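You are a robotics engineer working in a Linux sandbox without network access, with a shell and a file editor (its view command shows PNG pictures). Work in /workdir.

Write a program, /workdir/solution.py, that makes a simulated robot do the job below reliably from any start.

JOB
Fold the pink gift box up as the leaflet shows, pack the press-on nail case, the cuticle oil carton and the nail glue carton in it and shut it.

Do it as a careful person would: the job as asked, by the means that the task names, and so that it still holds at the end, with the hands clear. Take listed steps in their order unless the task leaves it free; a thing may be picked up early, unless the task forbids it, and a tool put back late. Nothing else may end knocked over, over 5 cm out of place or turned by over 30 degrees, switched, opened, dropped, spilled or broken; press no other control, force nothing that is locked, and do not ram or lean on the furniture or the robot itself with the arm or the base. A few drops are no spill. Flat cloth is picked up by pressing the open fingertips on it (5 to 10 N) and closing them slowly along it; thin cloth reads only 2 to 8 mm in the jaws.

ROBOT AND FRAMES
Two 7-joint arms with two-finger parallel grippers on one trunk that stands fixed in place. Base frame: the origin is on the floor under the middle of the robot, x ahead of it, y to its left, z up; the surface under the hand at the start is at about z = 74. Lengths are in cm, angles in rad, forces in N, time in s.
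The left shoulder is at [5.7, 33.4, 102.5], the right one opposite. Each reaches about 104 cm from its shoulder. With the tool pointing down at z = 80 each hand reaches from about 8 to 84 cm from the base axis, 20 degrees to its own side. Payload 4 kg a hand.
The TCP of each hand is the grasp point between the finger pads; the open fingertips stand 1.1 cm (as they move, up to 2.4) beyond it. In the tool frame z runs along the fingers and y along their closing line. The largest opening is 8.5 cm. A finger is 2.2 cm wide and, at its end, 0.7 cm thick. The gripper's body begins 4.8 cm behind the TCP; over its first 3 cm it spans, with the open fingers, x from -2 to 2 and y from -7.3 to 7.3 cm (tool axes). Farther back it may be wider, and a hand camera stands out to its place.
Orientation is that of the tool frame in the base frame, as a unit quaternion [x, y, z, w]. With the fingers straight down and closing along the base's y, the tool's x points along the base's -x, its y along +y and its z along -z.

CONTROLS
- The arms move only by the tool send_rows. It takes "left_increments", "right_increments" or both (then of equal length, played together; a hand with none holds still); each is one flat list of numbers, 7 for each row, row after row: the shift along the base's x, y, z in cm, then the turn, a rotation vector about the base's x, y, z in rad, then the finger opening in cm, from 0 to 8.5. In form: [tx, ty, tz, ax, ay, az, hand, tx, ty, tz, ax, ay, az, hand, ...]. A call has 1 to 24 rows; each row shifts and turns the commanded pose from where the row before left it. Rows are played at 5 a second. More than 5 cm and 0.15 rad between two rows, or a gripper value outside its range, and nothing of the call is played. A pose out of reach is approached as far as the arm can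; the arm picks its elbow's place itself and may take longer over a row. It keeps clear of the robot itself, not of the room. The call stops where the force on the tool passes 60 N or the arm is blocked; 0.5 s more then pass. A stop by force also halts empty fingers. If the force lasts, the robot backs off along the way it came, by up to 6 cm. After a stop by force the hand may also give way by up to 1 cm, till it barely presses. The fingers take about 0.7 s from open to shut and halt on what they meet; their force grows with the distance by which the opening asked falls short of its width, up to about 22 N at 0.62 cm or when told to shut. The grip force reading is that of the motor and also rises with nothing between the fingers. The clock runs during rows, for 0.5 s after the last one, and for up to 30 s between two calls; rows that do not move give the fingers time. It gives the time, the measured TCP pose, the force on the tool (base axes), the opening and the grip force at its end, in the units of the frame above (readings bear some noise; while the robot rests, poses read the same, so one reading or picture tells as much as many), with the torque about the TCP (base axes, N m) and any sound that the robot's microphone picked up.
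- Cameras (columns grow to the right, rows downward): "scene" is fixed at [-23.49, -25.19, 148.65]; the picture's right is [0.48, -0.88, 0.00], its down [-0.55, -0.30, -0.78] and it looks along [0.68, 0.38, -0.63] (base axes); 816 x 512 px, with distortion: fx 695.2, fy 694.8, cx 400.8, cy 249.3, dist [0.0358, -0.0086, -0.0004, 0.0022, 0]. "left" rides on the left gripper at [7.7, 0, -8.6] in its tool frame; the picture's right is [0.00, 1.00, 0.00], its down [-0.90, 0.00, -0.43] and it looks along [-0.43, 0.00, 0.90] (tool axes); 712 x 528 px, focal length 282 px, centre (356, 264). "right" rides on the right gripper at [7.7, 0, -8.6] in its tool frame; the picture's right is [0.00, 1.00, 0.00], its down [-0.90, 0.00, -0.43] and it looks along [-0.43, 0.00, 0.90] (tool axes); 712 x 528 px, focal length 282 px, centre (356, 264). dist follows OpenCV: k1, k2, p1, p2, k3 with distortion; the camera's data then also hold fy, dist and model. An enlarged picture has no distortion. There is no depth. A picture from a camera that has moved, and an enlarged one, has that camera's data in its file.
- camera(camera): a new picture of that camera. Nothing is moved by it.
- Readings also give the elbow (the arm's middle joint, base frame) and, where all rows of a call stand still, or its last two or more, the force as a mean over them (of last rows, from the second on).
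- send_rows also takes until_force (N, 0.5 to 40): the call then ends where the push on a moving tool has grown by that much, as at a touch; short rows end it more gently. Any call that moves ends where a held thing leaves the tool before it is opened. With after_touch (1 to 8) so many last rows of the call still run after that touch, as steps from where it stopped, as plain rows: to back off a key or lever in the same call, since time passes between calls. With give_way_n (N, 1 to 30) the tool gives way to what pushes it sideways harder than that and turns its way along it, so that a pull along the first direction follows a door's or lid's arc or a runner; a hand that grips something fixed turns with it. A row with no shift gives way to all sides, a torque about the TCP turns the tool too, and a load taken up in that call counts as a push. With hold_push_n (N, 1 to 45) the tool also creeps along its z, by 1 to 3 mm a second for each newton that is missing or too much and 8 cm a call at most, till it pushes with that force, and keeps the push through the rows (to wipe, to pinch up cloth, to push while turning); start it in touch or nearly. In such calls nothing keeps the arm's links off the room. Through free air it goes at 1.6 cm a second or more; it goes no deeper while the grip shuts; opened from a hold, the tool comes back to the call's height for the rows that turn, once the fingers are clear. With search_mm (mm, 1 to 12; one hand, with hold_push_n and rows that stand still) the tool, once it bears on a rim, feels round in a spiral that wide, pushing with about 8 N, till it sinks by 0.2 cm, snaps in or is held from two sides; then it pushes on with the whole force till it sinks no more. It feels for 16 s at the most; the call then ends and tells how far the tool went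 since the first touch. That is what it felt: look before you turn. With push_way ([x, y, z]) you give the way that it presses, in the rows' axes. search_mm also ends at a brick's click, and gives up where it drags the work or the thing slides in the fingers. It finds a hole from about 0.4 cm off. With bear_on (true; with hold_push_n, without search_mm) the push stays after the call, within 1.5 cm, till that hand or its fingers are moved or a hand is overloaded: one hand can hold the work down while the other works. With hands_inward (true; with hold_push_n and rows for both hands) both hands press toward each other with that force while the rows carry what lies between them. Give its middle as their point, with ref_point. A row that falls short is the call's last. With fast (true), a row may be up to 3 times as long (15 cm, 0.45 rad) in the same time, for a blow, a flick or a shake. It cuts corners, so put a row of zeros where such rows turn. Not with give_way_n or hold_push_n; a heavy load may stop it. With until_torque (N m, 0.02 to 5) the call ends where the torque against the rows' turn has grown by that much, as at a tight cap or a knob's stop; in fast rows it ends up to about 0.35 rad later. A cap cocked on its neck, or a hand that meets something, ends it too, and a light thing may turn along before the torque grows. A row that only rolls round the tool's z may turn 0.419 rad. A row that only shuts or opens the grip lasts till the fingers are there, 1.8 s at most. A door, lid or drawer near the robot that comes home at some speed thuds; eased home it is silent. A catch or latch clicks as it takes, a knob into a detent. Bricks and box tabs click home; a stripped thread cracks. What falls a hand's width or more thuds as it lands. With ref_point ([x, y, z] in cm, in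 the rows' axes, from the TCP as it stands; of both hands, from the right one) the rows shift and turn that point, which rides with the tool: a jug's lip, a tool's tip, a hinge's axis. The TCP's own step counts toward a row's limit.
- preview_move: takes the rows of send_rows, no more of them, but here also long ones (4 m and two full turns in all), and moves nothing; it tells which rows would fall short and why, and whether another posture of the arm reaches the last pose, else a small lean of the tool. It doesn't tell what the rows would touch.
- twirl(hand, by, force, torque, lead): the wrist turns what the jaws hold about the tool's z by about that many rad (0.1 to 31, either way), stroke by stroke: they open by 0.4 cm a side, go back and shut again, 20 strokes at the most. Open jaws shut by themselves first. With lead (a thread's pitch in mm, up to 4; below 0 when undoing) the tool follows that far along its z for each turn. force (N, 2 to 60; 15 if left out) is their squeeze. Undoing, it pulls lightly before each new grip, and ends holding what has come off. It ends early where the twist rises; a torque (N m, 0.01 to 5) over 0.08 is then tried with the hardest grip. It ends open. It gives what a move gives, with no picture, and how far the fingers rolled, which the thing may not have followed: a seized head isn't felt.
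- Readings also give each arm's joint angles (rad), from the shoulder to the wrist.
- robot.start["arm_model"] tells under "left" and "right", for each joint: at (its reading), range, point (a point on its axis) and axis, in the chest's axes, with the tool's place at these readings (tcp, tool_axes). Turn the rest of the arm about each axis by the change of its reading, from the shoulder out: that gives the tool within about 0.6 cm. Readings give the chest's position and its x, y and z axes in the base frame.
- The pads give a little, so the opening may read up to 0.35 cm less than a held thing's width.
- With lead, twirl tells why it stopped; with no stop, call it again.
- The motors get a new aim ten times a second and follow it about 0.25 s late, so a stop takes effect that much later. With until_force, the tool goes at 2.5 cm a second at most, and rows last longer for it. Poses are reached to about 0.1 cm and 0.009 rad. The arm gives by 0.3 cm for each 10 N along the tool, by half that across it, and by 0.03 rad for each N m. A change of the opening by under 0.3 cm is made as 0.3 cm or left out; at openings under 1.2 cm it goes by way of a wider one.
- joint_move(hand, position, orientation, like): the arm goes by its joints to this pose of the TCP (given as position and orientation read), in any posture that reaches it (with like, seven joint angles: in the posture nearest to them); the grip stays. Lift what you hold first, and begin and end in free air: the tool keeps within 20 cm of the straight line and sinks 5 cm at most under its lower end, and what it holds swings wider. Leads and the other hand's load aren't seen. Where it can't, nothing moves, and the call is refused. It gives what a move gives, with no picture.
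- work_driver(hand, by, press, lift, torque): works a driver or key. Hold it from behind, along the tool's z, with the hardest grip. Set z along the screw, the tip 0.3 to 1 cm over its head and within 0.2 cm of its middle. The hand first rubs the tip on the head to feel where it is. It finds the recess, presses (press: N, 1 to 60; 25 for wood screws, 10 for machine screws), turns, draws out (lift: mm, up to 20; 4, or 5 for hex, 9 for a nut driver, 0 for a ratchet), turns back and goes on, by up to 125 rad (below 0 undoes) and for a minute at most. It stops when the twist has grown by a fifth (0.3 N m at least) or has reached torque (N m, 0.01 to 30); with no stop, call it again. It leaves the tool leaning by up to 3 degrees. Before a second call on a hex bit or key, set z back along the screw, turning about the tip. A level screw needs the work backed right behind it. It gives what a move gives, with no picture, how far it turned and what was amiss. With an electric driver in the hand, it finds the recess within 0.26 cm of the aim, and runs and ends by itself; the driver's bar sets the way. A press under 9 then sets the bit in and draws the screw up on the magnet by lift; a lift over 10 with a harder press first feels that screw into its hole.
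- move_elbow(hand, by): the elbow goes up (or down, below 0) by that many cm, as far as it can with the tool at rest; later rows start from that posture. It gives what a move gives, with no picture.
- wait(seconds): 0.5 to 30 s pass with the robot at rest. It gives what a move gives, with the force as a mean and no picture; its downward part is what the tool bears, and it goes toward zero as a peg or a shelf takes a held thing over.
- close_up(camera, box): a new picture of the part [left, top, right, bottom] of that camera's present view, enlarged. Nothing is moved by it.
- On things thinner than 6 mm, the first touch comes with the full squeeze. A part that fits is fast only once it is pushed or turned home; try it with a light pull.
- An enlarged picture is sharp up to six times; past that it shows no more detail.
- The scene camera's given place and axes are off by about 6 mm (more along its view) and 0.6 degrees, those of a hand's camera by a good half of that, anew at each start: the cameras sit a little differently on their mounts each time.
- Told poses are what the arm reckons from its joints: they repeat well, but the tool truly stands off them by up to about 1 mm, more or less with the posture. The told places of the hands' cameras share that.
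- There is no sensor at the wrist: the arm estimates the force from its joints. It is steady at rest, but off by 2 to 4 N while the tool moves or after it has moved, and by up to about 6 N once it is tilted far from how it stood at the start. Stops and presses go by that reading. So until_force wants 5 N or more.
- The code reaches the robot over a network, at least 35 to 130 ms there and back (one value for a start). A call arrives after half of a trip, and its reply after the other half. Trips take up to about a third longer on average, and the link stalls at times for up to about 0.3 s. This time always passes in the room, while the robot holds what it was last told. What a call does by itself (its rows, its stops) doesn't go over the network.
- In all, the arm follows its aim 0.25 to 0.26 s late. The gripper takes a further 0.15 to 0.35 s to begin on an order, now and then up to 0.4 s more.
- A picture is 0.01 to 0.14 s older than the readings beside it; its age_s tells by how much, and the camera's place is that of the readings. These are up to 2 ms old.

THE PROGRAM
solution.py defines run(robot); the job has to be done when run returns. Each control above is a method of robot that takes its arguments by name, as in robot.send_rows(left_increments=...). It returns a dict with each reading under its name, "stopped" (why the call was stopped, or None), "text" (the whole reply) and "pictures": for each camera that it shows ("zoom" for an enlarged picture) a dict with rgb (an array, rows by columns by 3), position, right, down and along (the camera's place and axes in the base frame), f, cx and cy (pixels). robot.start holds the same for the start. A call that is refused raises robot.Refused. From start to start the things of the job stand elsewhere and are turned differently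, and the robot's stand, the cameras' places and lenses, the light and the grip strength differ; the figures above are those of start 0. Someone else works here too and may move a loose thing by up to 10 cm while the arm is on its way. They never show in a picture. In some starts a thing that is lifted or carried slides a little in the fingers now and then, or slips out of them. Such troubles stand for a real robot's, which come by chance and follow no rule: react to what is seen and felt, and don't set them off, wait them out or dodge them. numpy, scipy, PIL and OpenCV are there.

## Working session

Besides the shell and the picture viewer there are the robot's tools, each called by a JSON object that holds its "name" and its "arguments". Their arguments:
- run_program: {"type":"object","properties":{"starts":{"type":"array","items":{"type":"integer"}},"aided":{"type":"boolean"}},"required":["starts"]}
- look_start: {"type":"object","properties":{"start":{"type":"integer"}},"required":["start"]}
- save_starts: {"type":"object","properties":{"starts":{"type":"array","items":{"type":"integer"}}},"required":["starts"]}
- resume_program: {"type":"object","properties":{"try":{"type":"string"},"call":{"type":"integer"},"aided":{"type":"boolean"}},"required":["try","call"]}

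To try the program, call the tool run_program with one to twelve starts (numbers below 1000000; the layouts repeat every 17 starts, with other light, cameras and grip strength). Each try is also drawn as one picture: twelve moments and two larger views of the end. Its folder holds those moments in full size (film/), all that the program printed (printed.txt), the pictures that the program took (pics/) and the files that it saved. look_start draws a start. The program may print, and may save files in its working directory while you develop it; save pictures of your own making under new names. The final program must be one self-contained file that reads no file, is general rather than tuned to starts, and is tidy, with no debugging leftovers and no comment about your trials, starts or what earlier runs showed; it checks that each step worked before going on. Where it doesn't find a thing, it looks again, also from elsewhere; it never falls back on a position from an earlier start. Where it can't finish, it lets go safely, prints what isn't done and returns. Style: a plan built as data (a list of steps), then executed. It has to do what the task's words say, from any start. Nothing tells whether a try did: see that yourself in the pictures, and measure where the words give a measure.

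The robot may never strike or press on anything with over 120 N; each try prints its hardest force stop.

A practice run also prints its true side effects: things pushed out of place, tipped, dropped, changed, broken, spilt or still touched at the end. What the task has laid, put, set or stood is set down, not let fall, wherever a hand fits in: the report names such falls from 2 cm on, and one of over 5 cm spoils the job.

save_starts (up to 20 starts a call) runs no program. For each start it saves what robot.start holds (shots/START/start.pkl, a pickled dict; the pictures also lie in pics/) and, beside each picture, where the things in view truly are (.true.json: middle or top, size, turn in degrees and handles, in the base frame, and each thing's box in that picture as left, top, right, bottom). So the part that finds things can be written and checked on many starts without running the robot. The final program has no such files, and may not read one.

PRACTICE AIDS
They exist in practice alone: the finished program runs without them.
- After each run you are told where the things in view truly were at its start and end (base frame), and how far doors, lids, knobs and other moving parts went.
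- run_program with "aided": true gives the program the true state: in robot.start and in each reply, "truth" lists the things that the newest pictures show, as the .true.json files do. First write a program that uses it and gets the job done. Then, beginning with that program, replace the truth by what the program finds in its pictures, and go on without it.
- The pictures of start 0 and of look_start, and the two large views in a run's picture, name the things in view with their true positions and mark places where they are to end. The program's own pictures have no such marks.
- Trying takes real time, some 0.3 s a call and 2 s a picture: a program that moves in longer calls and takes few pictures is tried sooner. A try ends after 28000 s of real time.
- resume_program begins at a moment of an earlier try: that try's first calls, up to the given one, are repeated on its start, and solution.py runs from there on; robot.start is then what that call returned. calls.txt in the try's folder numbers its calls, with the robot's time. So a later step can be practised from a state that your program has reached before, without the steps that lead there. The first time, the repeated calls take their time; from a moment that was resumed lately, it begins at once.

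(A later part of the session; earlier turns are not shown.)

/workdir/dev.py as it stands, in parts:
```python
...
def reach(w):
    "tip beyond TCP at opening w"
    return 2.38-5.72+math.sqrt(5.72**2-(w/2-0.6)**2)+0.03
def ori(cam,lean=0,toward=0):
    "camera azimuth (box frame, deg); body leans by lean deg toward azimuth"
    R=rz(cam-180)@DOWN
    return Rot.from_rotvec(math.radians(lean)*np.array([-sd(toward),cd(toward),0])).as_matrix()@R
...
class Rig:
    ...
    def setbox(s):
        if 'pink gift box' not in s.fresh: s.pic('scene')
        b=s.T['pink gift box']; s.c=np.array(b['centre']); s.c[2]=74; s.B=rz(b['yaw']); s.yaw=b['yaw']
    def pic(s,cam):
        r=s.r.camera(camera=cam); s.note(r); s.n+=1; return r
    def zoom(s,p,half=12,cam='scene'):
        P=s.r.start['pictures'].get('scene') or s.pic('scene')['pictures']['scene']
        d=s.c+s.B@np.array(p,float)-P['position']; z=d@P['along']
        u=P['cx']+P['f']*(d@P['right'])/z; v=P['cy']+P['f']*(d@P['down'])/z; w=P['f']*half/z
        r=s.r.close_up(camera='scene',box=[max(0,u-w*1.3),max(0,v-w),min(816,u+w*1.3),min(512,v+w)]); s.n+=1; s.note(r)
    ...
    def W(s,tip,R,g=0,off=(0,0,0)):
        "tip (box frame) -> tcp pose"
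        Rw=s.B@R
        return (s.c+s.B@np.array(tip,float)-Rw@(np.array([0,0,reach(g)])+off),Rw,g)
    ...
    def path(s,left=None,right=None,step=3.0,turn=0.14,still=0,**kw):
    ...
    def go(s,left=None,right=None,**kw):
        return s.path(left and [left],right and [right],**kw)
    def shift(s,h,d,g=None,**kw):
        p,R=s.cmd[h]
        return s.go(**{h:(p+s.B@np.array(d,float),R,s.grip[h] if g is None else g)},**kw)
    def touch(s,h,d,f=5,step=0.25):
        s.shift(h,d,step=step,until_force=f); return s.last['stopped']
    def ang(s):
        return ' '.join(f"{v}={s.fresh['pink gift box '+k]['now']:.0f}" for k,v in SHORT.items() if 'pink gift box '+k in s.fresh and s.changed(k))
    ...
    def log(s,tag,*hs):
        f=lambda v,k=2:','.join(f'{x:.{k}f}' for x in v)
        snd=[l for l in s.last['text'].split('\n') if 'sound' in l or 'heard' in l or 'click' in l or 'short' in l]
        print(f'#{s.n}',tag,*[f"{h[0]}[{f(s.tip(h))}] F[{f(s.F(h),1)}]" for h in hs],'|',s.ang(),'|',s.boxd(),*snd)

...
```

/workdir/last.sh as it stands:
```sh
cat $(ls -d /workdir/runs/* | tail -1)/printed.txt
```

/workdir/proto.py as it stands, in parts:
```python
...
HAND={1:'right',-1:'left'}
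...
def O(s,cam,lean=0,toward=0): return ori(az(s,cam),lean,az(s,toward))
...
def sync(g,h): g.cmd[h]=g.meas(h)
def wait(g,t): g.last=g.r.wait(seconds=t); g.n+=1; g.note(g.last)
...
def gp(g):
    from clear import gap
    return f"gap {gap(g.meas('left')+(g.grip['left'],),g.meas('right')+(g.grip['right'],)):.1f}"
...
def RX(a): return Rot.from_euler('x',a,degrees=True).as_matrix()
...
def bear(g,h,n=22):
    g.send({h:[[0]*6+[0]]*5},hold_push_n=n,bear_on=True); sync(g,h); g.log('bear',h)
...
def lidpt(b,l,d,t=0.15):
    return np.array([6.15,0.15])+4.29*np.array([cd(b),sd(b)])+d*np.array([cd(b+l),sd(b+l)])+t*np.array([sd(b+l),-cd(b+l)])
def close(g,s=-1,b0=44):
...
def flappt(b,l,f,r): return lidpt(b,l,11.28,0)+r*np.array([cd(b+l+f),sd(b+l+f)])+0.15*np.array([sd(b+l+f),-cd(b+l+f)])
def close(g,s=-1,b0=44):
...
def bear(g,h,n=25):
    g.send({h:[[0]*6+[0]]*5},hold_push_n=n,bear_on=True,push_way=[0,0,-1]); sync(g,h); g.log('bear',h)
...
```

View /workdir/pics/s.png

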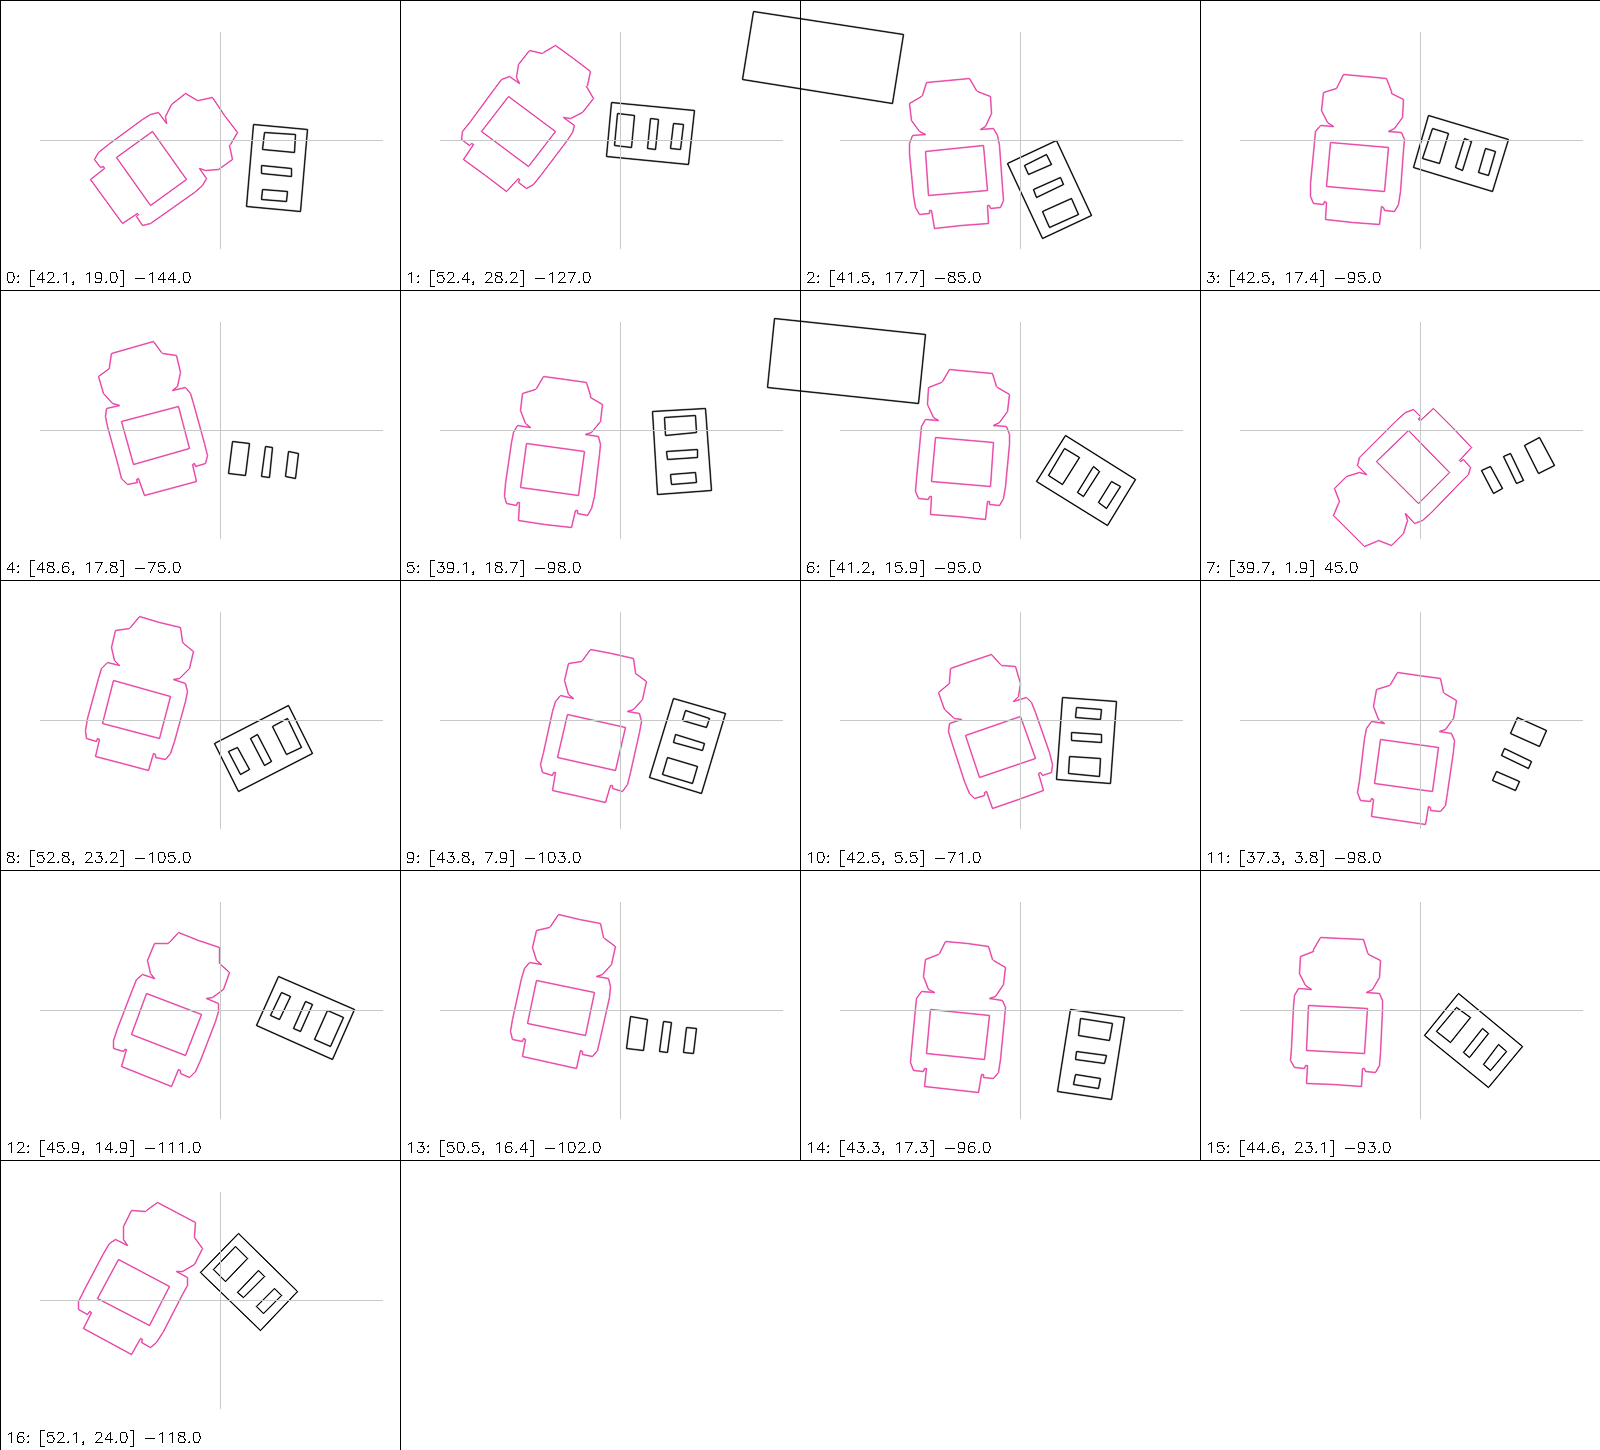

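```bash
cd /workdir; cat >> proto.py <<'E'
ITEMS={'press-on nail case':(4.8,1.7,-3.9,90),'cuticle oil carton':(2.2,2.0,1.0,0),'nail glue carton':(2.8,1.7,4.9,0)}
def pack(g,name,under=0.3):
    w,ht,X,dy=ITEMS[name]; h='right'
    g.pic('right'); t=g.T[name]; a=(t['yaw']+dy+80)%180-80
    R=ori(a); c=np.array(t['centre']); c[2]=74.8
    def P(z,o): return (c+[0,0,z+reach(w)],R,o)
    def lg(t): g.log(f"{t} w{g.last[h+'_grip_width']} f{g.last[h+'_grip_force']}",h)
    g.path(right=[P(10,w+1.5),P(0.6,w+1.5)]); lg('round')
    for u in (-0.3,0.0,under): g.go(right=P(0.6,w-u),still=3); lg(f'grip {u}')
    g.go(right=P(9,w-under)); lg('up')
    Q=lambda z,o:g.W([X,0.3,z+reach(o)-reach(w)*1+0],O(1,90),o)
    Q=lambda z,o:(g.c+g.B@[X,0.3,z+reach(w)],g.B@O(1,90),o)
    g.path(right=[Q(9,w-under),Q(1.6,w-under)]); lg('in'); g.touch(h,[0,0,-1.2]); lg('down')
    g.shift(h,[0,0,0.1],g=w+0.45,still=3); lg('open'); g.go(right=Q(10,w+0.45)); g.pic('right'); print(g.T[name]['centre'],g.T[name]['yaw'],g.B.T@(np.array(g.T[name]['centre'])-g.c))
E
cat > solution.py <<'E'
from sys import path; path.insert(0,'/workdir')
from proto import *
def run(robot):
    g=Rig(robot); g.grip={'left':0,'right':3}; g.ang()
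    g.go(left=g.W([-16,0,18],O(-1,0,10,0)),right=g.W([18,0,18],O(1,90),3))
    g.pic('scene')
    for n,u in zip(ITEMS,(0.3,0.3,0.3)): pack(g,n,u)
    g.go(right=g.W([8,-2,14],O(1,90)));g.setbox(); g.zoom([0,0,2],10)
    close(g)
E
```

```text
(no output)
```

{"name": "resume_program", "arguments": {"try": "042_start11", "call": 198, "aided": true}}

```text
start 11: the program ran to its end; ended at 498 s after 94 calls; force stops 0; side effects: gb oil was dropped, not set down; cuticle oil carton was let fall 9 cm into its place; picture: runs/044_start11/film.png
truly, at the start (base frame, cm): pink gift box middle [37.3, 3.8, 74.1], turned -98.0 degrees; press-on nail case middle [46.6, -30.1, 75.6], turned 156.0 degrees; pink gift box inside top [37.5, 3.8, 74.3], turned -98.0 degrees; cuticle oil carton middle [39.3, -26.8, 75.8], turned 66.0 degrees; nail glue carton middle [33.1, -24.0, 75.6], turned 66.0 degrees; pink gift box left lid wing middle [54.8, 10.7, 74.1], turned to 0.0 degrees (shut 90.0, open 0.0); pink gift box lid middle [53.3, 1.6, 74.1], turned to -0.0 degrees (shut 90.0, open 0.0); pink gift box left back ear middle [46.9, 12.9, 74.1], turned to 0.0 degrees (shut 90.0, open 0.0); pink gift box back wall middle [45.5, 2.7, 74.1], turned to -0.0 degrees (shut 90.0, open 0.0); pink gift box lid flap middle [60.5, 0.5, 74.1], turned to 0.0 degrees (shut 90.0, open 0.0); pink gift box right lid wing middle [52.2, -7.7, 74.1], turned to 0.0 degrees (shut 90.0, open 0.0); pink gift box left side middle [38.7, 14.0, 74.1], turned to 0.0 degrees (shut 90.0, open 0.0); pink gift box right back ear middle [44.0, -7.5, 74.1], turned to 0.0 degrees (shut 90.0, open 0.0); pink gift box right side middle [35.8, -6.4, 74.1], turned to 0.0 degrees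 (shut 90.0, open 0.0); pink gift box left front ear middle [30.3, 15.2, 74.1], turned to -0.0 degrees (shut 90.0, open 0.0); pink gift box front wall middle [29.0, 5.0, 74.1], turned to -0.0 degrees (shut 90.0, open 0.0)
truly, at the end (base frame, cm): pink gift box middle [38.3, 3.8, 74.1], turned -97.0 degrees; press-on nail case middle [39.3, 7.5, 75.1], turned 83.0 degrees; pink gift box inside top [38.5, 3.8, 74.3], turned -97.0 degrees; cuticle oil carton middle [36.0, -11.7, 75.0], turned 46.0 degrees; nail glue carton middle [38.1, -1.2, 75.1], turned -6.0 degrees; pink gift box left lid wing middle [46.5, 10.6, 83.1], turned to 91.1 degrees (shut 90.0, open 0.0); pink gift box right lid wing middle [44.7, -4.7, 83.1], turned to 89.7 degrees (shut 90.0, open 0.0); pink gift box lid flap middle [45.4, 3.0, 89.2], turned to 63.1 degrees (shut 90.0, open 0.0); pink gift box left side middle [39.2, 11.9, 76.3], turned to 89.4 degrees (shut 90.0, open 0.0); pink gift box right side middle [37.3, -4.3, 76.3], turned to 89.7 degrees (shut 90.0, open 0.0); pink gift box left back ear middle [44.9, 8.8, 76.3], turned to 85.8 degrees (shut 90.0, open 0.0); pink gift box left front ear middle [33.1, 9.9, 76.3], turned to 89.5 degrees (shut 90.0, open 0.0); pink gift box right back ear middle [43.6, -2.6, 76.3], turned to 86.0 degrees (shut 90.0, open 0.0); pink gift box lid middle [47.1, 2.8, 82.9], turned to 46.4 degrees (shut 90.0, open 0.0); pink gift box right front ear middle [31.9, -0.9, 76.3], turned to 89.5 degrees (shut 90.0, open 0.0); pink gift box wall top middle [32.5, 4.5, 78.4], turned to 91.7 degrees (shut 90.0, open 0.0)
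truly, parts that move: pink gift box left lid wing turns from 90 (shut) to 0 (open) degrees: 0 at the start, 0 to 91.2 on the way, 91.1 at the end; pink gift box lid turns from 90 (shut) to 0 (open) degrees: -0 at the start, -0 to 84.8 on the way, 46.4 at the end; pink gift box left back ear turns from 90 (shut) to 0 (open) degrees: 0 at the start, 0 to 90.2 on the way, 85.8 at the end; pink gift box back wall turns from 90 (shut) to 0 (open) degrees: -0 at the start, -0 to 90.7 on the way, 45 at the end; pink gift box lid flap turns from 90 (shut) to 0 (open) degrees: 0 at the start, 0 to 105.2 on the way, 63.1 at the end; pink gift box right lid wing turns from 90 (shut) to 0 (open) degrees: 0 at the start, 0 to 89.7 on the way, 89.7 at the end; pink gift box left side turns from 90 (shut) to 0 (open) degrees: 0 at the start, 0 to 89.5 on the way, 89.4 at the end; pink gift box right back ear turns from 90 (shut) to 0 (open) degrees: 0 at the start, 0 to 90.2 on the way, 86 at the end
down w2.77 f5.7 r[4.96,0.26,0.92] F[1.5,0.8,0.5] |  | box 0.0,0.0,0.1,0 t0
#33 open w3.23 f0.1 r[4.94,0.32,1.08] F[1.5,-0.8,-0.2] |  | box 0.0,0.0,0.1,0 t0
[38.1, -1.3, 75.1] -7.0 [5.   0.31 1.1 ]
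#40 bear r[0.45,-6.32,4.44] F[6.4,-1.2,25.0] |  | box 0.0,0.0,0.1,0 t0
#43 88,14 gap 5.3 l[-0.45,5.25,14.71] F[-1.3,0.5,0.4] | Lfe=91 fw=91 bw=91 lid=10 | box 0.0,0.0,0.3,0 t1
#45 slid gap 8.4 l[-0.40,6.32,5.83] F[-1.7,4.8,4.0] | Lfe=90 Lbe=90 Rbe=90 lid=24 | box 0.0,0.0,0.1,0 t0
#47 58 gap 8.0 l[-0.42,5.91,5.43] F[-0.4,4.1,6.7] | lid=39 | box 0.0,0.0,0.1,0 t0
#48 bear l[-0.34,5.75,4.71] F[-0.4,-0.0,16.3] | lid=61 | box 0.0,0.0,0.1,0 t0
#49 flat gap 8.1 l[-0.34,5.75,4.71] F[-0.4,-0.0,16.3] |  | box 0.0,0.0,0.1,0 t0
#51 holder off gap 11.6 l[-0.33,5.79,4.66] F[-0.3,-0.5,17.9] | fw=89 lid=63 flap=61 | box 0.0,0.0,0.1,0 t0
#54 flap 63 65 gap 5.1 r[0.64,-7.04,7.05] F[1.8,-1.1,0.5] | lid=64 flap=78 | box 0.0,0.0,0.1,0 t0
#56 flap 63 85 gap 4.3 r[0.61,-6.47,6.50] F[2.6,-1.7,1.3] | bw=89 lid=66 flap=91 | box 0.0,0.0,0.1,0 t0
#58 flap 63 104 gap 3.6 r[0.63,-5.79,6.12] F[1.5,-3.8,2.4] | lid=68 flap=105 | box 0.0,0.0,0.1,0 t0
#60 flap 70 104 gap 3.6 r[0.63,-6.03,4.77] F[1.4,-3.0,2.9] | bw=88 lid=76 flap=102 | box 0.0,0.0,0.1,0 t0
#62 flap 76 104 gap 3.6 r[0.63,-5.99,4.55] F[7.6,-5.0,23.4] | lid=76 | box 0.0,0.0,0.1,0 t0
#66 A 10 gap 0.1 l[-0.31,6.08,4.56] F[0.6,6.1,23.7] | Lbe=89 bw=86 lid=84 flap=99 | box 0.0,0.0,0.1,0 t0
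#68 B off gap 1.5 r[0.57,-7.47,4.29] F[1.8,0.5,4.7] | lid=85 flap=92 | box 0.0,0.0,0.1,0 t0
#70 A up gap 0.8 l[-0.62,5.02,5.72] F[0.6,0.9,0.7] | lid=63 flap=63 | box -0.1,-0.1,0.1,0 t0
#73 A off gap 8.2 l[-13.18,3.88,16.98] F[-1.0,0.2,0.8] | Lbe=86 Rbe=87 lid=47 | box -0.1,-0.1,0.1,0 t0
#75 B on lid gap 6.2 r[0.67,-3.59,5.35] F[2.5,-1.3,0.5] |  | box -0.1,-0.1,0.1,0 t0
#77 z 5.6 gap 6.3 r[0.62,-3.59,4.49] F[2.2,0.3,1.9] | bw=51 | box -0.1,-0.1,0.1,0 t0
#79 z 5.0 gap 6.5 r[0.62,-3.60,3.92] F[0.1,0.0,3.3] | bw=48 lid=50 | box -0.1,-0.1,0.1,0 t0
#81 z 4.6 gap 6.5 r[0.61,-3.55,3.53] F[0.4,-0.5,2.1] | bw=46 lid=53 | box -0.1,-0.1,0.1,0 t0
#83 z 4.3 gap 6.6 r[0.62,-3.64,3.25] F[0.5,0.1,2.0] | bw=45 lid=54 | box -0.1,-0.1,0.1,0 t0
#86 up gap 6.2 r[0.61,-3.61,5.92] F[0.5,0.1,0.1] | lid=46 | box -0.1,-0.1,0.1,0 t0
#88 apart gap 19.4 l[-13.10,-0.09,14.93] F[-0.2,0.5,-0.8] |  | box -0.1,-0.1,0.1,0 t0
#90 10s gap 19.3 l[-13.12,-0.08,14.92] F[-0.1,0.4,-0.8] |  | box -0.1,-0.1,0.1,0 t0
#92 40s gap 19.3 l[-13.12,-0.08,14.92] F[0.0,0.5,-0.6] |  | box -0.1,-0.1,0.1,0 t0
```

```bash
cd /workdir; sh last.sh | head -30 | cut -c1-220; ls runs/044_start11/pics | head -50 | tr '\n' ' '
```

```text
#4 round w6.27 f0.0 r[32.61,12.27,1.75] F[1.1,-2.9,1.3] | Lbe=85 Rw=90 | box 0.0,0.0,0.1,0 t0
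#5 grip -0.3 w5.09 f0.1 r[32.61,12.26,1.51] F[0.8,-3.1,0.8] |  | box 0.0,0.0,0.1,0 t0
#6 grip 0.0 w4.79 f0.3 r[32.61,12.26,1.47] F[1.0,-2.9,0.9] |  | box 0.0,0.0,0.1,0 t0
#7 grip 0.3 w4.79 f16.1 r[32.61,12.26,1.43] F[1.0,-2.9,1.2] |  | box 0.0,0.0,0.1,0 t0
#8 up w4.79 f16.2 r[32.58,12.24,9.84] F[1.1,-0.7,-2.6] |  | box 0.0,0.0,0.1,0 t0
#9 in w4.79 f16.1 r[-3.80,0.32,1.64] F[1.7,-1.8,2.1] |  | box 0.0,0.0,0.1,0 t0
#10 down w4.79 f16.0 r[-3.85,0.34,1.29] F[2.5,-1.5,2.2] |  | box 0.0,0.0,0.1,0 t0
#11 open w5.24 f0.1 r[-3.86,0.35,1.55] F[2.2,-1.0,0.9] |  | box 0.0,0.0,0.1,0 t0
[39.4, 7.4, 75.1] 83.0 [-3.79  0.54  1.1 ]
#15 round w3.72 f0.1 r[30.20,4.60,1.47] F[1.3,0.3,2.5] | Lfe=90 | box 0.0,0.0,0.1,0 t0
#16 grip -0.3 w2.51 f0.1 r[30.19,4.60,1.40] F[1.0,0.4,2.8] |  | box 0.0,0.0,0.1,0 t0
#17 grip 0.0 w2.2 f0.2 r[30.19,4.60,1.39] F[1.2,0.7,2.8] |  | box 0.0,0.0,0.1,0 t0
#18 grip 0.3 w2.2 f5.6 r[30.19,4.60,1.38] F[1.1,0.4,2.8] |  | box 0.0,0.0,0.1,0 t0
#19 up w2.2 f5.4 r[30.19,4.58,9.75] F[1.3,-0.4,0.4] |  | box 0.0,0.0,0.1,0 t0
STOP stopped in row 6 (right hand): the held thing left the tool; the commanded pose is now the measured one
#20 in w1.94 f0.1 r[13.09,2.11,9.31] F[3.0,-1.3,0.2] |  | box 0.0,0.0,0.1,0 t0
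#21 down w1.94 f0.1 r[13.06,2.12,8.14] F[1.1,0.1,1.9] |  | box 0.0,0.0,0.1,0 t0
#22 open w2.62 f0.0 r[13.08,2.12,8.28] F[1.3,0.5,2.2] |  | box 0.0,0.0,0.1,0 t0
[36.0, -11.7, 75.0] 46.0 [15.58 -0.51  1.  ]
#26 round w4.33 f0.0 r[28.24,-1.97,1.63] F[1.4,0.7,1.1] |  | box 0.0,0.0,0.1,0 t0
#27 grip -0.3 w3.12 f0.1 r[28.22,-1.93,1.52] F[0.8,1.0,1.6] |  | box 0.0,0.0,0.1,0 t0
#28 grip 0.0 w2.81 f0.0 r[28.22,-1.93,1.50] F[0.7,0.8,1.8] |  | box 0.0,0.0,0.1,0 t0
#29 grip 0.3 w2.77 f5.6 r[28.22,-1.93,1.49] F[1.0,0.9,1.7] |  | box 0.0,0.0,0.1,0 t0
#30 up w2.77 f5.5 r[28.21,-1.93,9.91] F[2.7,-2.2,0.8] |  | box 0.0,0.0,0.1,0 t0
#31 in w2.77 f6.1 r[4.98,0.28,1.59] F[2.1,0.4,1.6] |  | box 0.0,0.0,0.1,0 t0
#32 down w2.77 f5.7 r[4.96,0.26,0.92] F[1.5,0.8,0.5] |  | box 0.0,0.0,0.1,0 t0
#33 open w3.23 f0.1 r[4.94,0.32,1.08] F[1.5,-0.8,-0.2] |  | box 0.0,0.0,0.1,0 t0
[38.1, -1.3, 75.1] -7.0 [5.   0.31 1.1 ]
#40 bear r[0.45,-6.32,4.44] F[6.4,-1.2,25.0] |  | box 0.0,0.0,0.1,0 t0
#43 88,14 gap 5.3 l[-0.45,5.25,14.71] F[-1.3,0.5,0.4] | Lfe=91 fw=91 bw=91 lid=10 | box 0.0,0.0,0.3,0 t1
245_scene.json 245_scene.png 246_right.json 246_right.png 256_right.json 256_right.png 257_right.json 257_right.png 268_right.json 268_right.png 269_right.json 269_right.png 280_right.json 280_right.png 282_scene.json 282_scene.png 283_zoom.json 283_zoom.png 288_scene.json 288_scene.png 290_scene.json 290_scene.png 292_scene.json 292_scene.png 294_scene.json 294_scene.png 296_scene.json 296_scene.png 299_scene.json 299_scene.png 301_scene.json 301_scene.png 303_scene.json 303_scene.png 305_scene.json 305_scene.png 307_scene.json 307_scene.png 308_scene.json 308_scene.png 309_zoom.json 309_zoom.png 311_scene.json 311_scene.png 313_scene.json 313_scene.png 315_scene.json 315_scene.png 318_scene.json 318_scene.png 
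```

View /workdir/runs/044_start11/film.png

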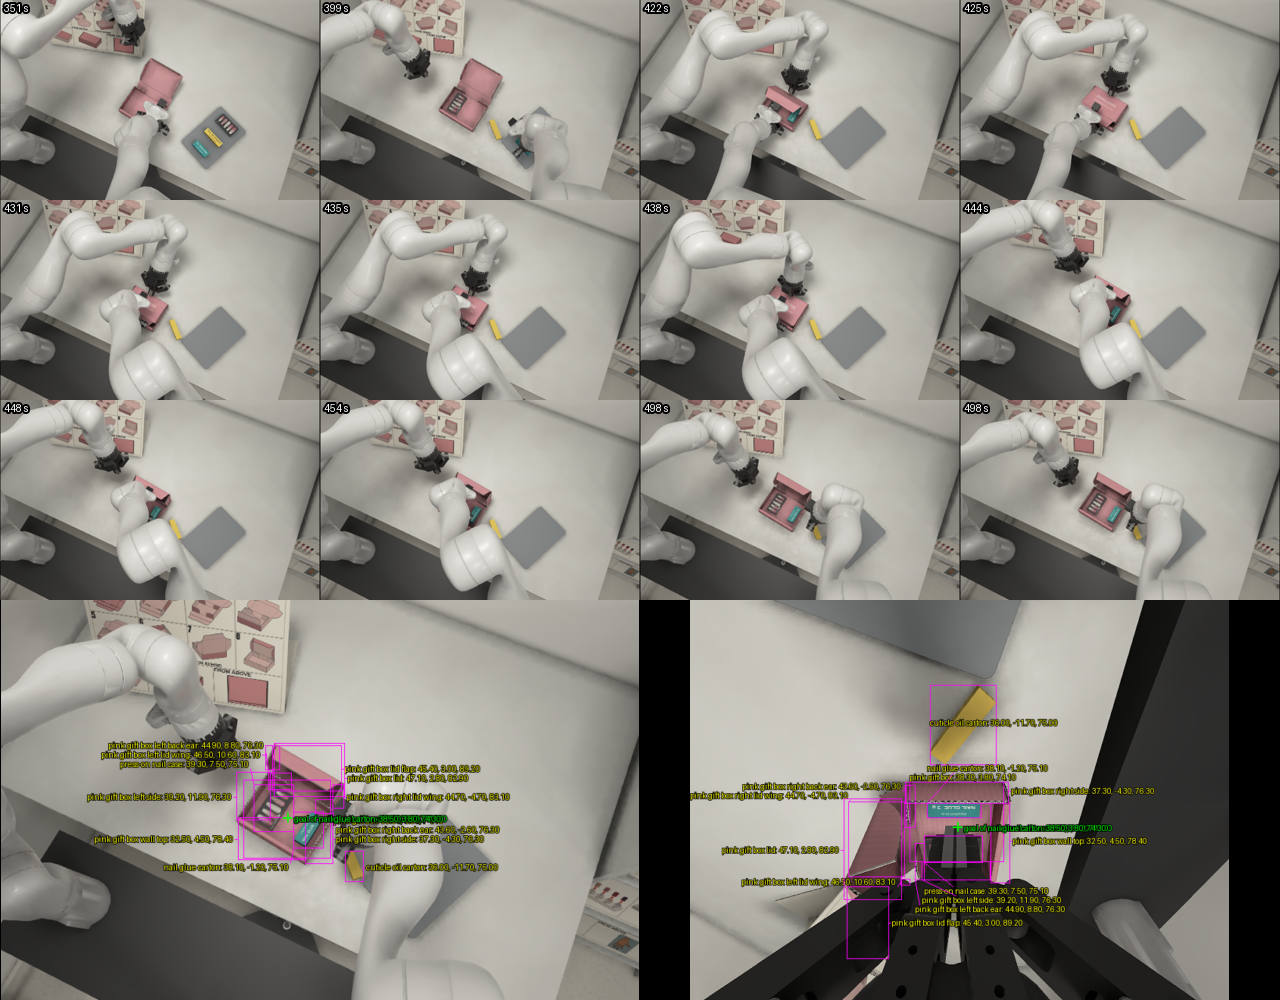

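```bash
cd /workdir; cat runs/043_start11/printed.txt | cut -c1-170; tail -n +36 runs/044_start11/calls.txt | sed -n '240,256p' | cut -c1-150
```

```text
#2 bear r[0.43,-6.37,4.42] F[6.8,-1.2,27.8] |  | box 0.0,0.0,0.2,0 t0
#5 88,14 gap 5.3 l[-0.45,5.28,14.66] F[0.0,-0.1,0.2] | Rbe=90 fw=91 bw=91 lid=9 | box -0.1,-0.0,0.3,0 t2
#7 slid gap 8.5 l[-0.46,6.33,5.83] F[-0.3,4.3,4.8] | Lbe=90 lid=23 | box -0.1,-0.0,0.1,0 t0
#9 58 gap 8.2 l[-0.43,6.01,5.40] F[-0.7,1.6,8.3] | lid=38 | box -0.1,-0.0,0.1,0 t0
#10 bear l[-0.41,5.77,4.69] F[0.2,-0.4,16.6] | lid=61 | box -0.1,-0.0,0.1,0 t0
#11 flat gap 8.2 l[-0.41,5.77,4.69] F[0.2,-0.4,16.6] |  | box -0.1,-0.0,0.1,0 t0
#13 holder off gap 11.7 l[-0.40,5.82,4.64] F[0.3,-0.5,16.6] | fw=89 lid=62 flap=62 | box -0.1,-0.0,0.1,0 t0
#16 flap 63 65 gap 5.1 r[0.68,-7.10,7.04] F[2.4,-0.7,0.3] | lid=64 flap=79 | box -0.1,-0.0,0.1,0 t0
#18 flap 63 85 gap 4.4 r[0.67,-6.48,6.47] F[0.8,-3.5,1.6] | lid=65 flap=92 | box -0.1,-0.0,0.1,0 t0
#20 flap 63 104 gap 3.7 r[0.68,-5.81,6.11] F[1.7,-4.3,1.3] | bw=88 lid=68 flap=104 | box 0.0,0.0,0.1,0 t0
#22 flap 70 104 gap 3.7 r[0.68,-6.09,4.76] F[1.4,-2.3,0.5] | lid=75 flap=102 | box 0.0,0.0,0.1,0 t0
#24 flap 76 104 gap 3.7 r[0.71,-6.06,4.55] F[6.7,-4.4,21.1] | lid=76 | box 0.0,0.0,0.1,0 t0
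#28 A 10 gap 0.2 l[-0.35,6.07,4.56] F[-2.2,4.8,23.3] | Rfe=90 bw=87 lid=83 flap=99 | box 0.0,0.0,0.1,0 t0
#30 B off gap 1.6 r[0.56,-7.51,4.28] F[-1.1,2.1,6.4] | bw=88 lid=84 flap=93 | box 0.0,0.0,0.1,0 t0
#32 A up gap 0.9 l[-0.53,4.98,5.74] F[0.7,-0.4,-0.2] | bw=86 lid=80 flap=92 | box -0.1,-0.1,0.1,0 t0
#35 A off gap 8.1 l[-13.12,3.91,16.97] F[0.5,-0.5,0.5] |  | box -0.1,-0.1,0.1,0 t0
#37 B on lid gap 6.2 r[0.65,-3.67,5.35] F[0.8,-1.8,-0.1] | bw=87 lid=90 flap=89 | box -0.2,0.5,0.1,0 t0
#39 z 5.6 gap 6.3 r[0.66,-3.65,4.46] F[-1.1,0.1,1.3] | lid=94 flap=86 | box -0.2,0.5,0.1,0 t0
#41 z 5.0 gap 6.4 r[0.62,-3.67,4.00] F[0.8,0.4,4.3] | lid=96 flap=84 | box -0.2,0.5,0.1,0 t0
#43 z 4.6 gap 6.4 r[0.61,-3.66,3.98] F[2.8,-0.6,10.8] |  | box -0.2,0.5,0.1,0 t0
#45 z 4.3 gap 6.4 r[0.61,-3.66,3.95] F[4.2,-1.2,17.0] |  | box -0.2,0.5,0.1,0 t0
#48 up gap 6.2 r[0.69,-3.62,5.89] F[1.1,0.2,0.7] |  | box -0.2,0.5,0.1,0 t0
#50 apart gap 19.3 l[-13.05,-0.03,14.92] F[1.5,0.5,-0.5] |  | box -0.2,0.5,0.1,0 t0
#52 10s gap 19.3 l[-13.08,-0.03,14.91] F[1.1,0.6,-0.3] |  | box -0.2,0.5,0.1,0 t0
#54 40s gap 19.3 l[-13.07,-0.03,14.91] F[1.3,0.7,-0.1] |  | box -0.2,0.5,0.1,0 t0
275 445.6 s camera
276 446.6 s send_rows
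277 446.6 s camera
278 447.6 s send_rows
279 447.6 s camera
280 448.4 s send_rows
281 448.5 s camera
282 452.1 s wait
283 453.8 s send_rows
284 453.8 s camera
285 456.8 s send_rows
286 456.9 s camera
287 467.4 s wait
288 467.5 s camera
289 498.1 s wait
290 498.1 s camera
291 498.2 s camera
```

```bash
cd /workdir; sed -n '230,242p' runs/044_start11/calls.txt | cut -c1-100; cat >> proto.py <<'E'
def RY(a): return Rot.from_euler('y',a,degrees=True).as_matrix()
def close(g,s=-1,b0=44,zf=4.6):
    h=HAND[s]; o=HAND[-s]; go=lambda poses,**k:g.path(**{h:poses},**k); go2=lambda poses,**k:g.path(**{o:poses},**k)
    Q=lambda y,z,lean,side=8:g.W([-s*1.0,y,z],RY(-s*side)@RX(lean)@O(-s,90),0,(1.1,0,0))
    go2([Q(-5.4,10,25,0),Q(-5.4,5.6,25,0)]); bear(g,o,25)
    def P(y,z,lean=0,side=8): return g.W([s*1.0,y,z],RY(s*side)@RX(-lean)@O(s,90),0,(-1.1,0,0))
    def lg(t,h=h): g.pic('scene'); g.log(t+' '+gp(g),h)
    def C(b,l,d=11.28): y,z=lidpt(b,l,d); return P(y+0.05,z-1.0)
    y,z=lidpt(b0-5,0,11.28)
    go([P(y+1,z+8),P(y+1,z-1)])
    go([C(60,10),C(75,12),C(88,14),P(*lidpt(90,22,7),10),P(*lidpt(90,30,3.5),20),P(*lidpt(90,40,1.8),27)],step=1)
    go([P(*lidpt(90,l,1.7,0.0),27) for l in (50,58)],step=0.5)
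    bear(g,h,18); lg('flat')
    sync(g,o); y,z=flappt(90,63,50,2.4); go2([Q(-5.8,5.5,25,0),Q(-9,6.5,25,0),Q(y-1,z+0.8,8)])
    go2([Q(*flappt(90,l,f,2.4),8) for l,f in ((63,65),(63,85),(63,104),(69,104))],step=0.3); lg('flap',o)
    go([P(*lidpt(90,85,1.7,-0.45),3)]); lg('A up')
    go2([Q(-7,5.2,8),Q(-7,8.5,8),Q(-3,8.5,8)]); lg('B off',o)
    go2([Q(-3,zf,8)],step=0.4); lg('B down',o)
    go([P(5,7,5),P(5,12,10)]); lg('A off'); wait(g,3); go2([Q(-3,8,8)],step=0.5); lg('up',o)
    g.go(left=g.W([-13,0,16],O(-1,90)),right=g.W([13,0,16],O(1,90))); wait(g,20); lg('20s'); g.zoom([0,0,2],10)
E
cat > solution.py <<'E'
from sys import path; path.insert(0,'/workdir')
from proto import *
def run(robot):
    g=Rig(robot); g.grip={'left':0,'right':0}; g.ang()
    close(g)
E
```

```text
230 403.6 s send_rows
231 405.0 s send_rows
232 406.1 s send_rows
233 406.2 s camera
234 407.7 s send_rows
235 407.7 s camera
236 407.8 s close_up
237 410.2 s send_rows
238 411.7 s send_rows
239 415.3 s send_rows
240 419.4 s send_rows
241 419.5 s camera
242 422.2 s send_rows
```

{"name": "resume_program", "arguments": {"try": "044_start11", "call": 235, "aided": true}}

```text
start 11: the program ran to its end; ended at 466 s after 26 calls; force stops 2, the hardest at 70 N; side effects: none; picture: runs/045_start11/film.png
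truly, at the start (base frame, cm): pink gift box middle [37.3, 3.8, 74.1], turned -98.0 degrees; press-on nail case middle [46.6, -30.1, 75.6], turned 156.0 degrees; pink gift box inside top [37.5, 3.8, 74.3], turned -98.0 degrees; cuticle oil carton middle [39.3, -26.8, 75.8], turned 66.0 degrees; nail glue carton middle [33.1, -24.0, 75.6], turned 66.0 degrees; pink gift box left lid wing middle [54.8, 10.7, 74.1], turned to 0.0 degrees (shut 90.0, open 0.0); pink gift box lid middle [53.3, 1.6, 74.1], turned to -0.0 degrees (shut 90.0, open 0.0); pink gift box left back ear middle [46.9, 12.9, 74.1], turned to 0.0 degrees (shut 90.0, open 0.0); pink gift box back wall middle [45.5, 2.7, 74.1], turned to -0.0 degrees (shut 90.0, open 0.0); pink gift box lid flap middle [60.5, 0.5, 74.1], turned to 0.0 degrees (shut 90.0, open 0.0); pink gift box right lid wing middle [52.2, -7.7, 74.1], turned to 0.0 degrees (shut 90.0, open 0.0); pink gift box left side middle [38.7, 14.0, 74.1], turned to 0.0 degrees (shut 90.0, open 0.0); pink gift box right back ear middle [44.0, -7.5, 74.1], turned to 0.0 degrees (shut 90.0, open 0.0); pink gift box right side middle [35.8, -6.4, 74.1], turned to 0.0 degrees (shut 90.0, open 0.0); pink gift box left front ear middle [30.3, 15.2, 74.1], turned to -0.0 degrees (shut 90.0, open 0.0); pink gift box front wall middle [29.0, 5.0, 74.1], turned to -0.0 degrees (shut 90.0, open 0.0)
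truly, at the end (base frame, cm): pink gift box middle [36.0, -9.6, 74.1], turned -110.0 degrees; nail glue carton middle [32.7, -25.4, 75.6], turned 70.0 degrees; pink gift box right lid wing middle [33.7, -17.0, 78.2], turned to 89.0 degrees (shut 90.0, open 0.0); pink gift box left lid wing middle [38.9, -2.5, 78.2], turned to 90.7 degrees (shut 90.0, open 0.0); pink gift box right side middle [33.2, -17.3, 76.3], turned to 89.8 degrees (shut 90.0, open 0.0); pink gift box left side middle [38.7, -1.9, 76.3], turned to 89.7 degrees (shut 90.0, open 0.0); pink gift box lid middle [36.9, -9.9, 79.7], turned to 81.7 degrees (shut 90.0, open 0.0); pink gift box right back ear middle [39.6, -17.0, 76.3], turned to 89.2 degrees (shut 90.0, open 0.0); pink gift box left back ear middle [43.4, -6.2, 76.3], turned to 89.2 degrees (shut 90.0, open 0.0); pink gift box lid flap middle [31.4, -8.0, 79.2], turned to 91.6 degrees (shut 90.0, open 0.0); pink gift box left front ear middle [32.3, -2.5, 76.3], turned to 89.5 degrees (shut 90.0, open 0.0); pink gift box wall top middle [30.5, -7.7, 78.4], turned to 94.2 degrees (shut 90.0, open 0.0); order board middle [39.9, -28.1, 74.4], turned 71.0 degrees; pink gift box inner wall middle [30.8, -7.8, 76.3], turned to 84.8 degrees (shut 90.0, open 0.0); pink gift box front wall middle [30.2, -7.5, 76.3], turned to 89.3 degrees (shut 90.0, open 0.0); pink gift box back wall middle [41.9, -11.8, 76.3], turned to 85.7 degrees (shut 90.0, open 0.0)
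truly, parts that move: pink gift box left lid wing turns from 90 (shut) to 0 (open) degrees: 0 at the start, 0 to 91.2 on the way, 90.7 at the end; pink gift box lid turns from 90 (shut) to 0 (open) degrees: -0 at the start, -0.5 to 82.5 on the way, 81.7 at the end; pink gift box left back ear turns from 90 (shut) to 0 (open) degrees: 0 at the start, 0 to 90.2 on the way, 89.2 at the end; pink gift box back wall turns from 90 (shut) to 0 (open) degrees: -0 at the start, -0 to 90.7 on the way, 85.7 at the end; pink gift box lid flap turns from 90 (shut) to 0 (open) degrees: 0 at the start, 0 to 104.1 on the way, 91.6 at the end; pink gift box right lid wing turns from 90 (shut) to 0 (open) degrees: 0 at the start, 0 to 89.7 on the way, 89 at the end; pink gift box left side turns from 90 (shut) to 0 (open) degrees: 0 at the start, 0 to 89.7 on the way, 89.7 at the end; pink gift box right back ear turns from 90 (shut) to 0 (open) degrees: 0 at the start, 0 to 90.2 on the way, 89.2 at the end
#2 bear r[0.90,-6.41,4.41] F[4.6,1.0,23.6] | Rw=90 | box 0.0,0.0,0.2,0 t0
#7 bear l[-0.84,5.75,4.72] F[-1.1,0.0,16.2] | Lbe=90 Rbe=90 bw=91 lid=62 flap=62 | box 0.0,0.0,0.1,0 t0
#8 flat gap 8.2 l[-0.84,5.75,4.72] F[-1.1,0.0,16.2] |  | box 0.0,0.0,0.1,0 t0
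#11 flap gap 4.1 r[1.05,-5.90,5.29] F[0.7,-2.4,2.9] | bw=88 lid=73 flap=104 | box 0.1,0.0,0.1,0 t0
#13 A up gap 1.4 l[-0.82,6.14,4.73] F[0.7,3.0,26.6] | bw=86 lid=82 flap=93 | box 0.1,0.0,0.1,0 t0
#15 B off gap 0.5 r[1.12,-4.10,7.62] F[0.9,-1.1,-0.3] | flap=92 | box 0.1,0.0,0.1,0 t0
STOP stopped in row 10 (right hand): the force on the tool passed its limit at 70 N (the readings are from after the stop); the commanded pose is now the measured one
#17 B down gap 0.5 r[1.05,-4.11,6.94] F[4.3,-1.1,7.2] |  | box 0.0,0.0,0.1,0 t0
#19 A off gap 1.4 l[-0.86,6.66,12.33] F[1.4,-0.8,-2.3] |  | box 0.0,0.0,0.1,0 t0
#22 up gap 1.7 r[0.98,-4.06,7.54] F[2.0,0.4,-0.8] |  | box 0.0,0.0,0.1,0 t0
#25 20s gap 13.3 l[-12.85,0.61,16.56] F[-0.7,1.9,0.2] |  | box 0.0,0.0,0.1,0 t0
```

View /workdir/runs/045_start11/film.png

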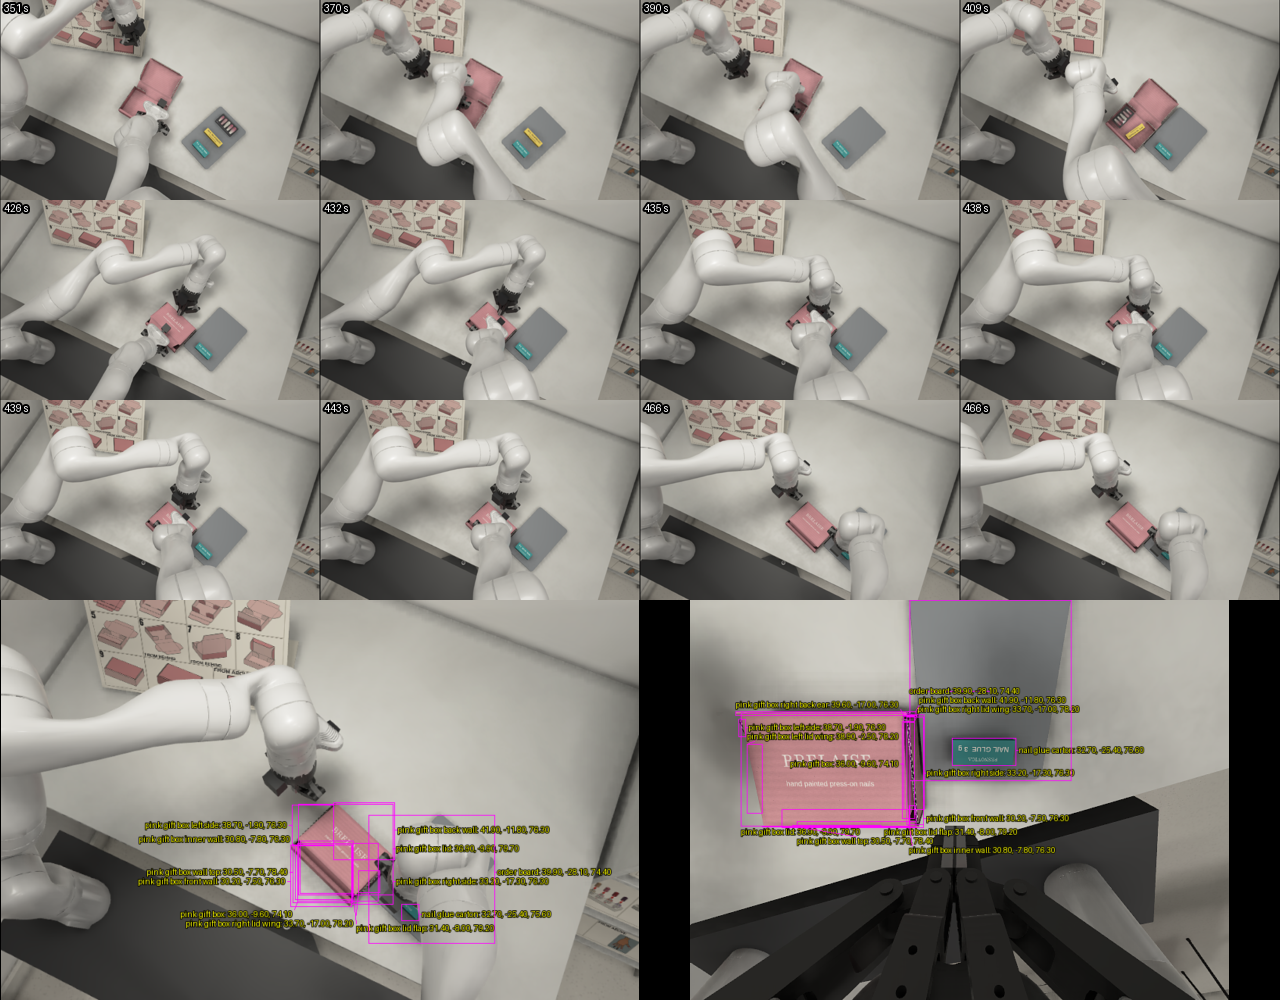

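```bash
cd /workdir; cat >> proto.py <<'E'
def close(g,s=-1,b0=44,zf=4.6):
    h=HAND[s]; o=HAND[-s]; go=lambda poses,**k:g.path(**{h:poses},**k); go2=lambda poses,**k:g.path(**{o:poses},**k)
    Q=lambda y,z,lean,side=10,X=1.0:g.W([-s*X,y,z],RY(-s*side)@RX(lean)@O(-s,90),0,(1.1,0,0))
    go2([Q(-5.4,10,25,0),Q(-5.4,5.6,25,0)]); bear(g,o,25)
    def P(y,z,lean=0,side=10): return g.W([s*1.0,y,z],RY(s*side)@RX(-lean)@O(s,90),0,(-1.1,0,0))
    def lg(t,h=h): g.pic('scene'); g.log(t+' '+gp(g),h)
    def C(b,l,d=11.28): y,z=lidpt(b,l,d); return P(y+0.05,z-1.0)
    y,z=lidpt(b0-5,0,11.28)
    go([P(y+1,z+8),P(y+1,z-1)])
    go([C(60,10),C(75,12),C(88,14),P(*lidpt(90,22,7),10),P(*lidpt(90,30,3.5),20),P(*lidpt(90,40,1.8),27)],step=1)
    go([P(*lidpt(90,l,1.7,0.0),27) for l in (50,58)],step=0.5)
    bear(g,h,18); lg('flat')
    sync(g,o); y,z=flappt(90,63,50,2.4); go2([Q(-5.8,5.5,25,0),Q(-9,6.5,25,0),Q(y-1,z+0.8,12)])
    go2([Q(*flappt(90,l,f,2.4),12) for l,f in ((63,65),(63,85),(63,104),(69,104))],step=0.3); lg('flap',o)
    go([P(*lidpt(90,85,1.7,-0.45),6)]); lg('A up')
    go2([Q(-7,5.2,12),Q(-7.5,8.5,12,X=3),Q(-4.3,8.5,0,5,X=5)]); lg('B off',o)
    go2([Q(-4.3,5.2,0,5,X=5)],step=0.6); bear(g,o,20); lg('B down',o)
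    sync(g,h); go([P(5,6,5),P(7.5,6,5),P(7.5,3.3,5)]); lg('A off')
    g.touch(h,[0,-1.6,0],f=8); lg('back'); wait(g,3); go([P(8,3.3,5),P(8,10,5)]); lg('A away'); sync(g,o)
    go2([Q(-4.3,8,0,5,X=5)],step=0.5); lg('up',o)
    g.go(left=g.W([-13,0,16],O(-1,90)),right=g.W([13,0,16],O(1,90))); wait(g,20); lg('20s'); g.zoom([0,0,2],10)
E
```

```text
(no output)
```

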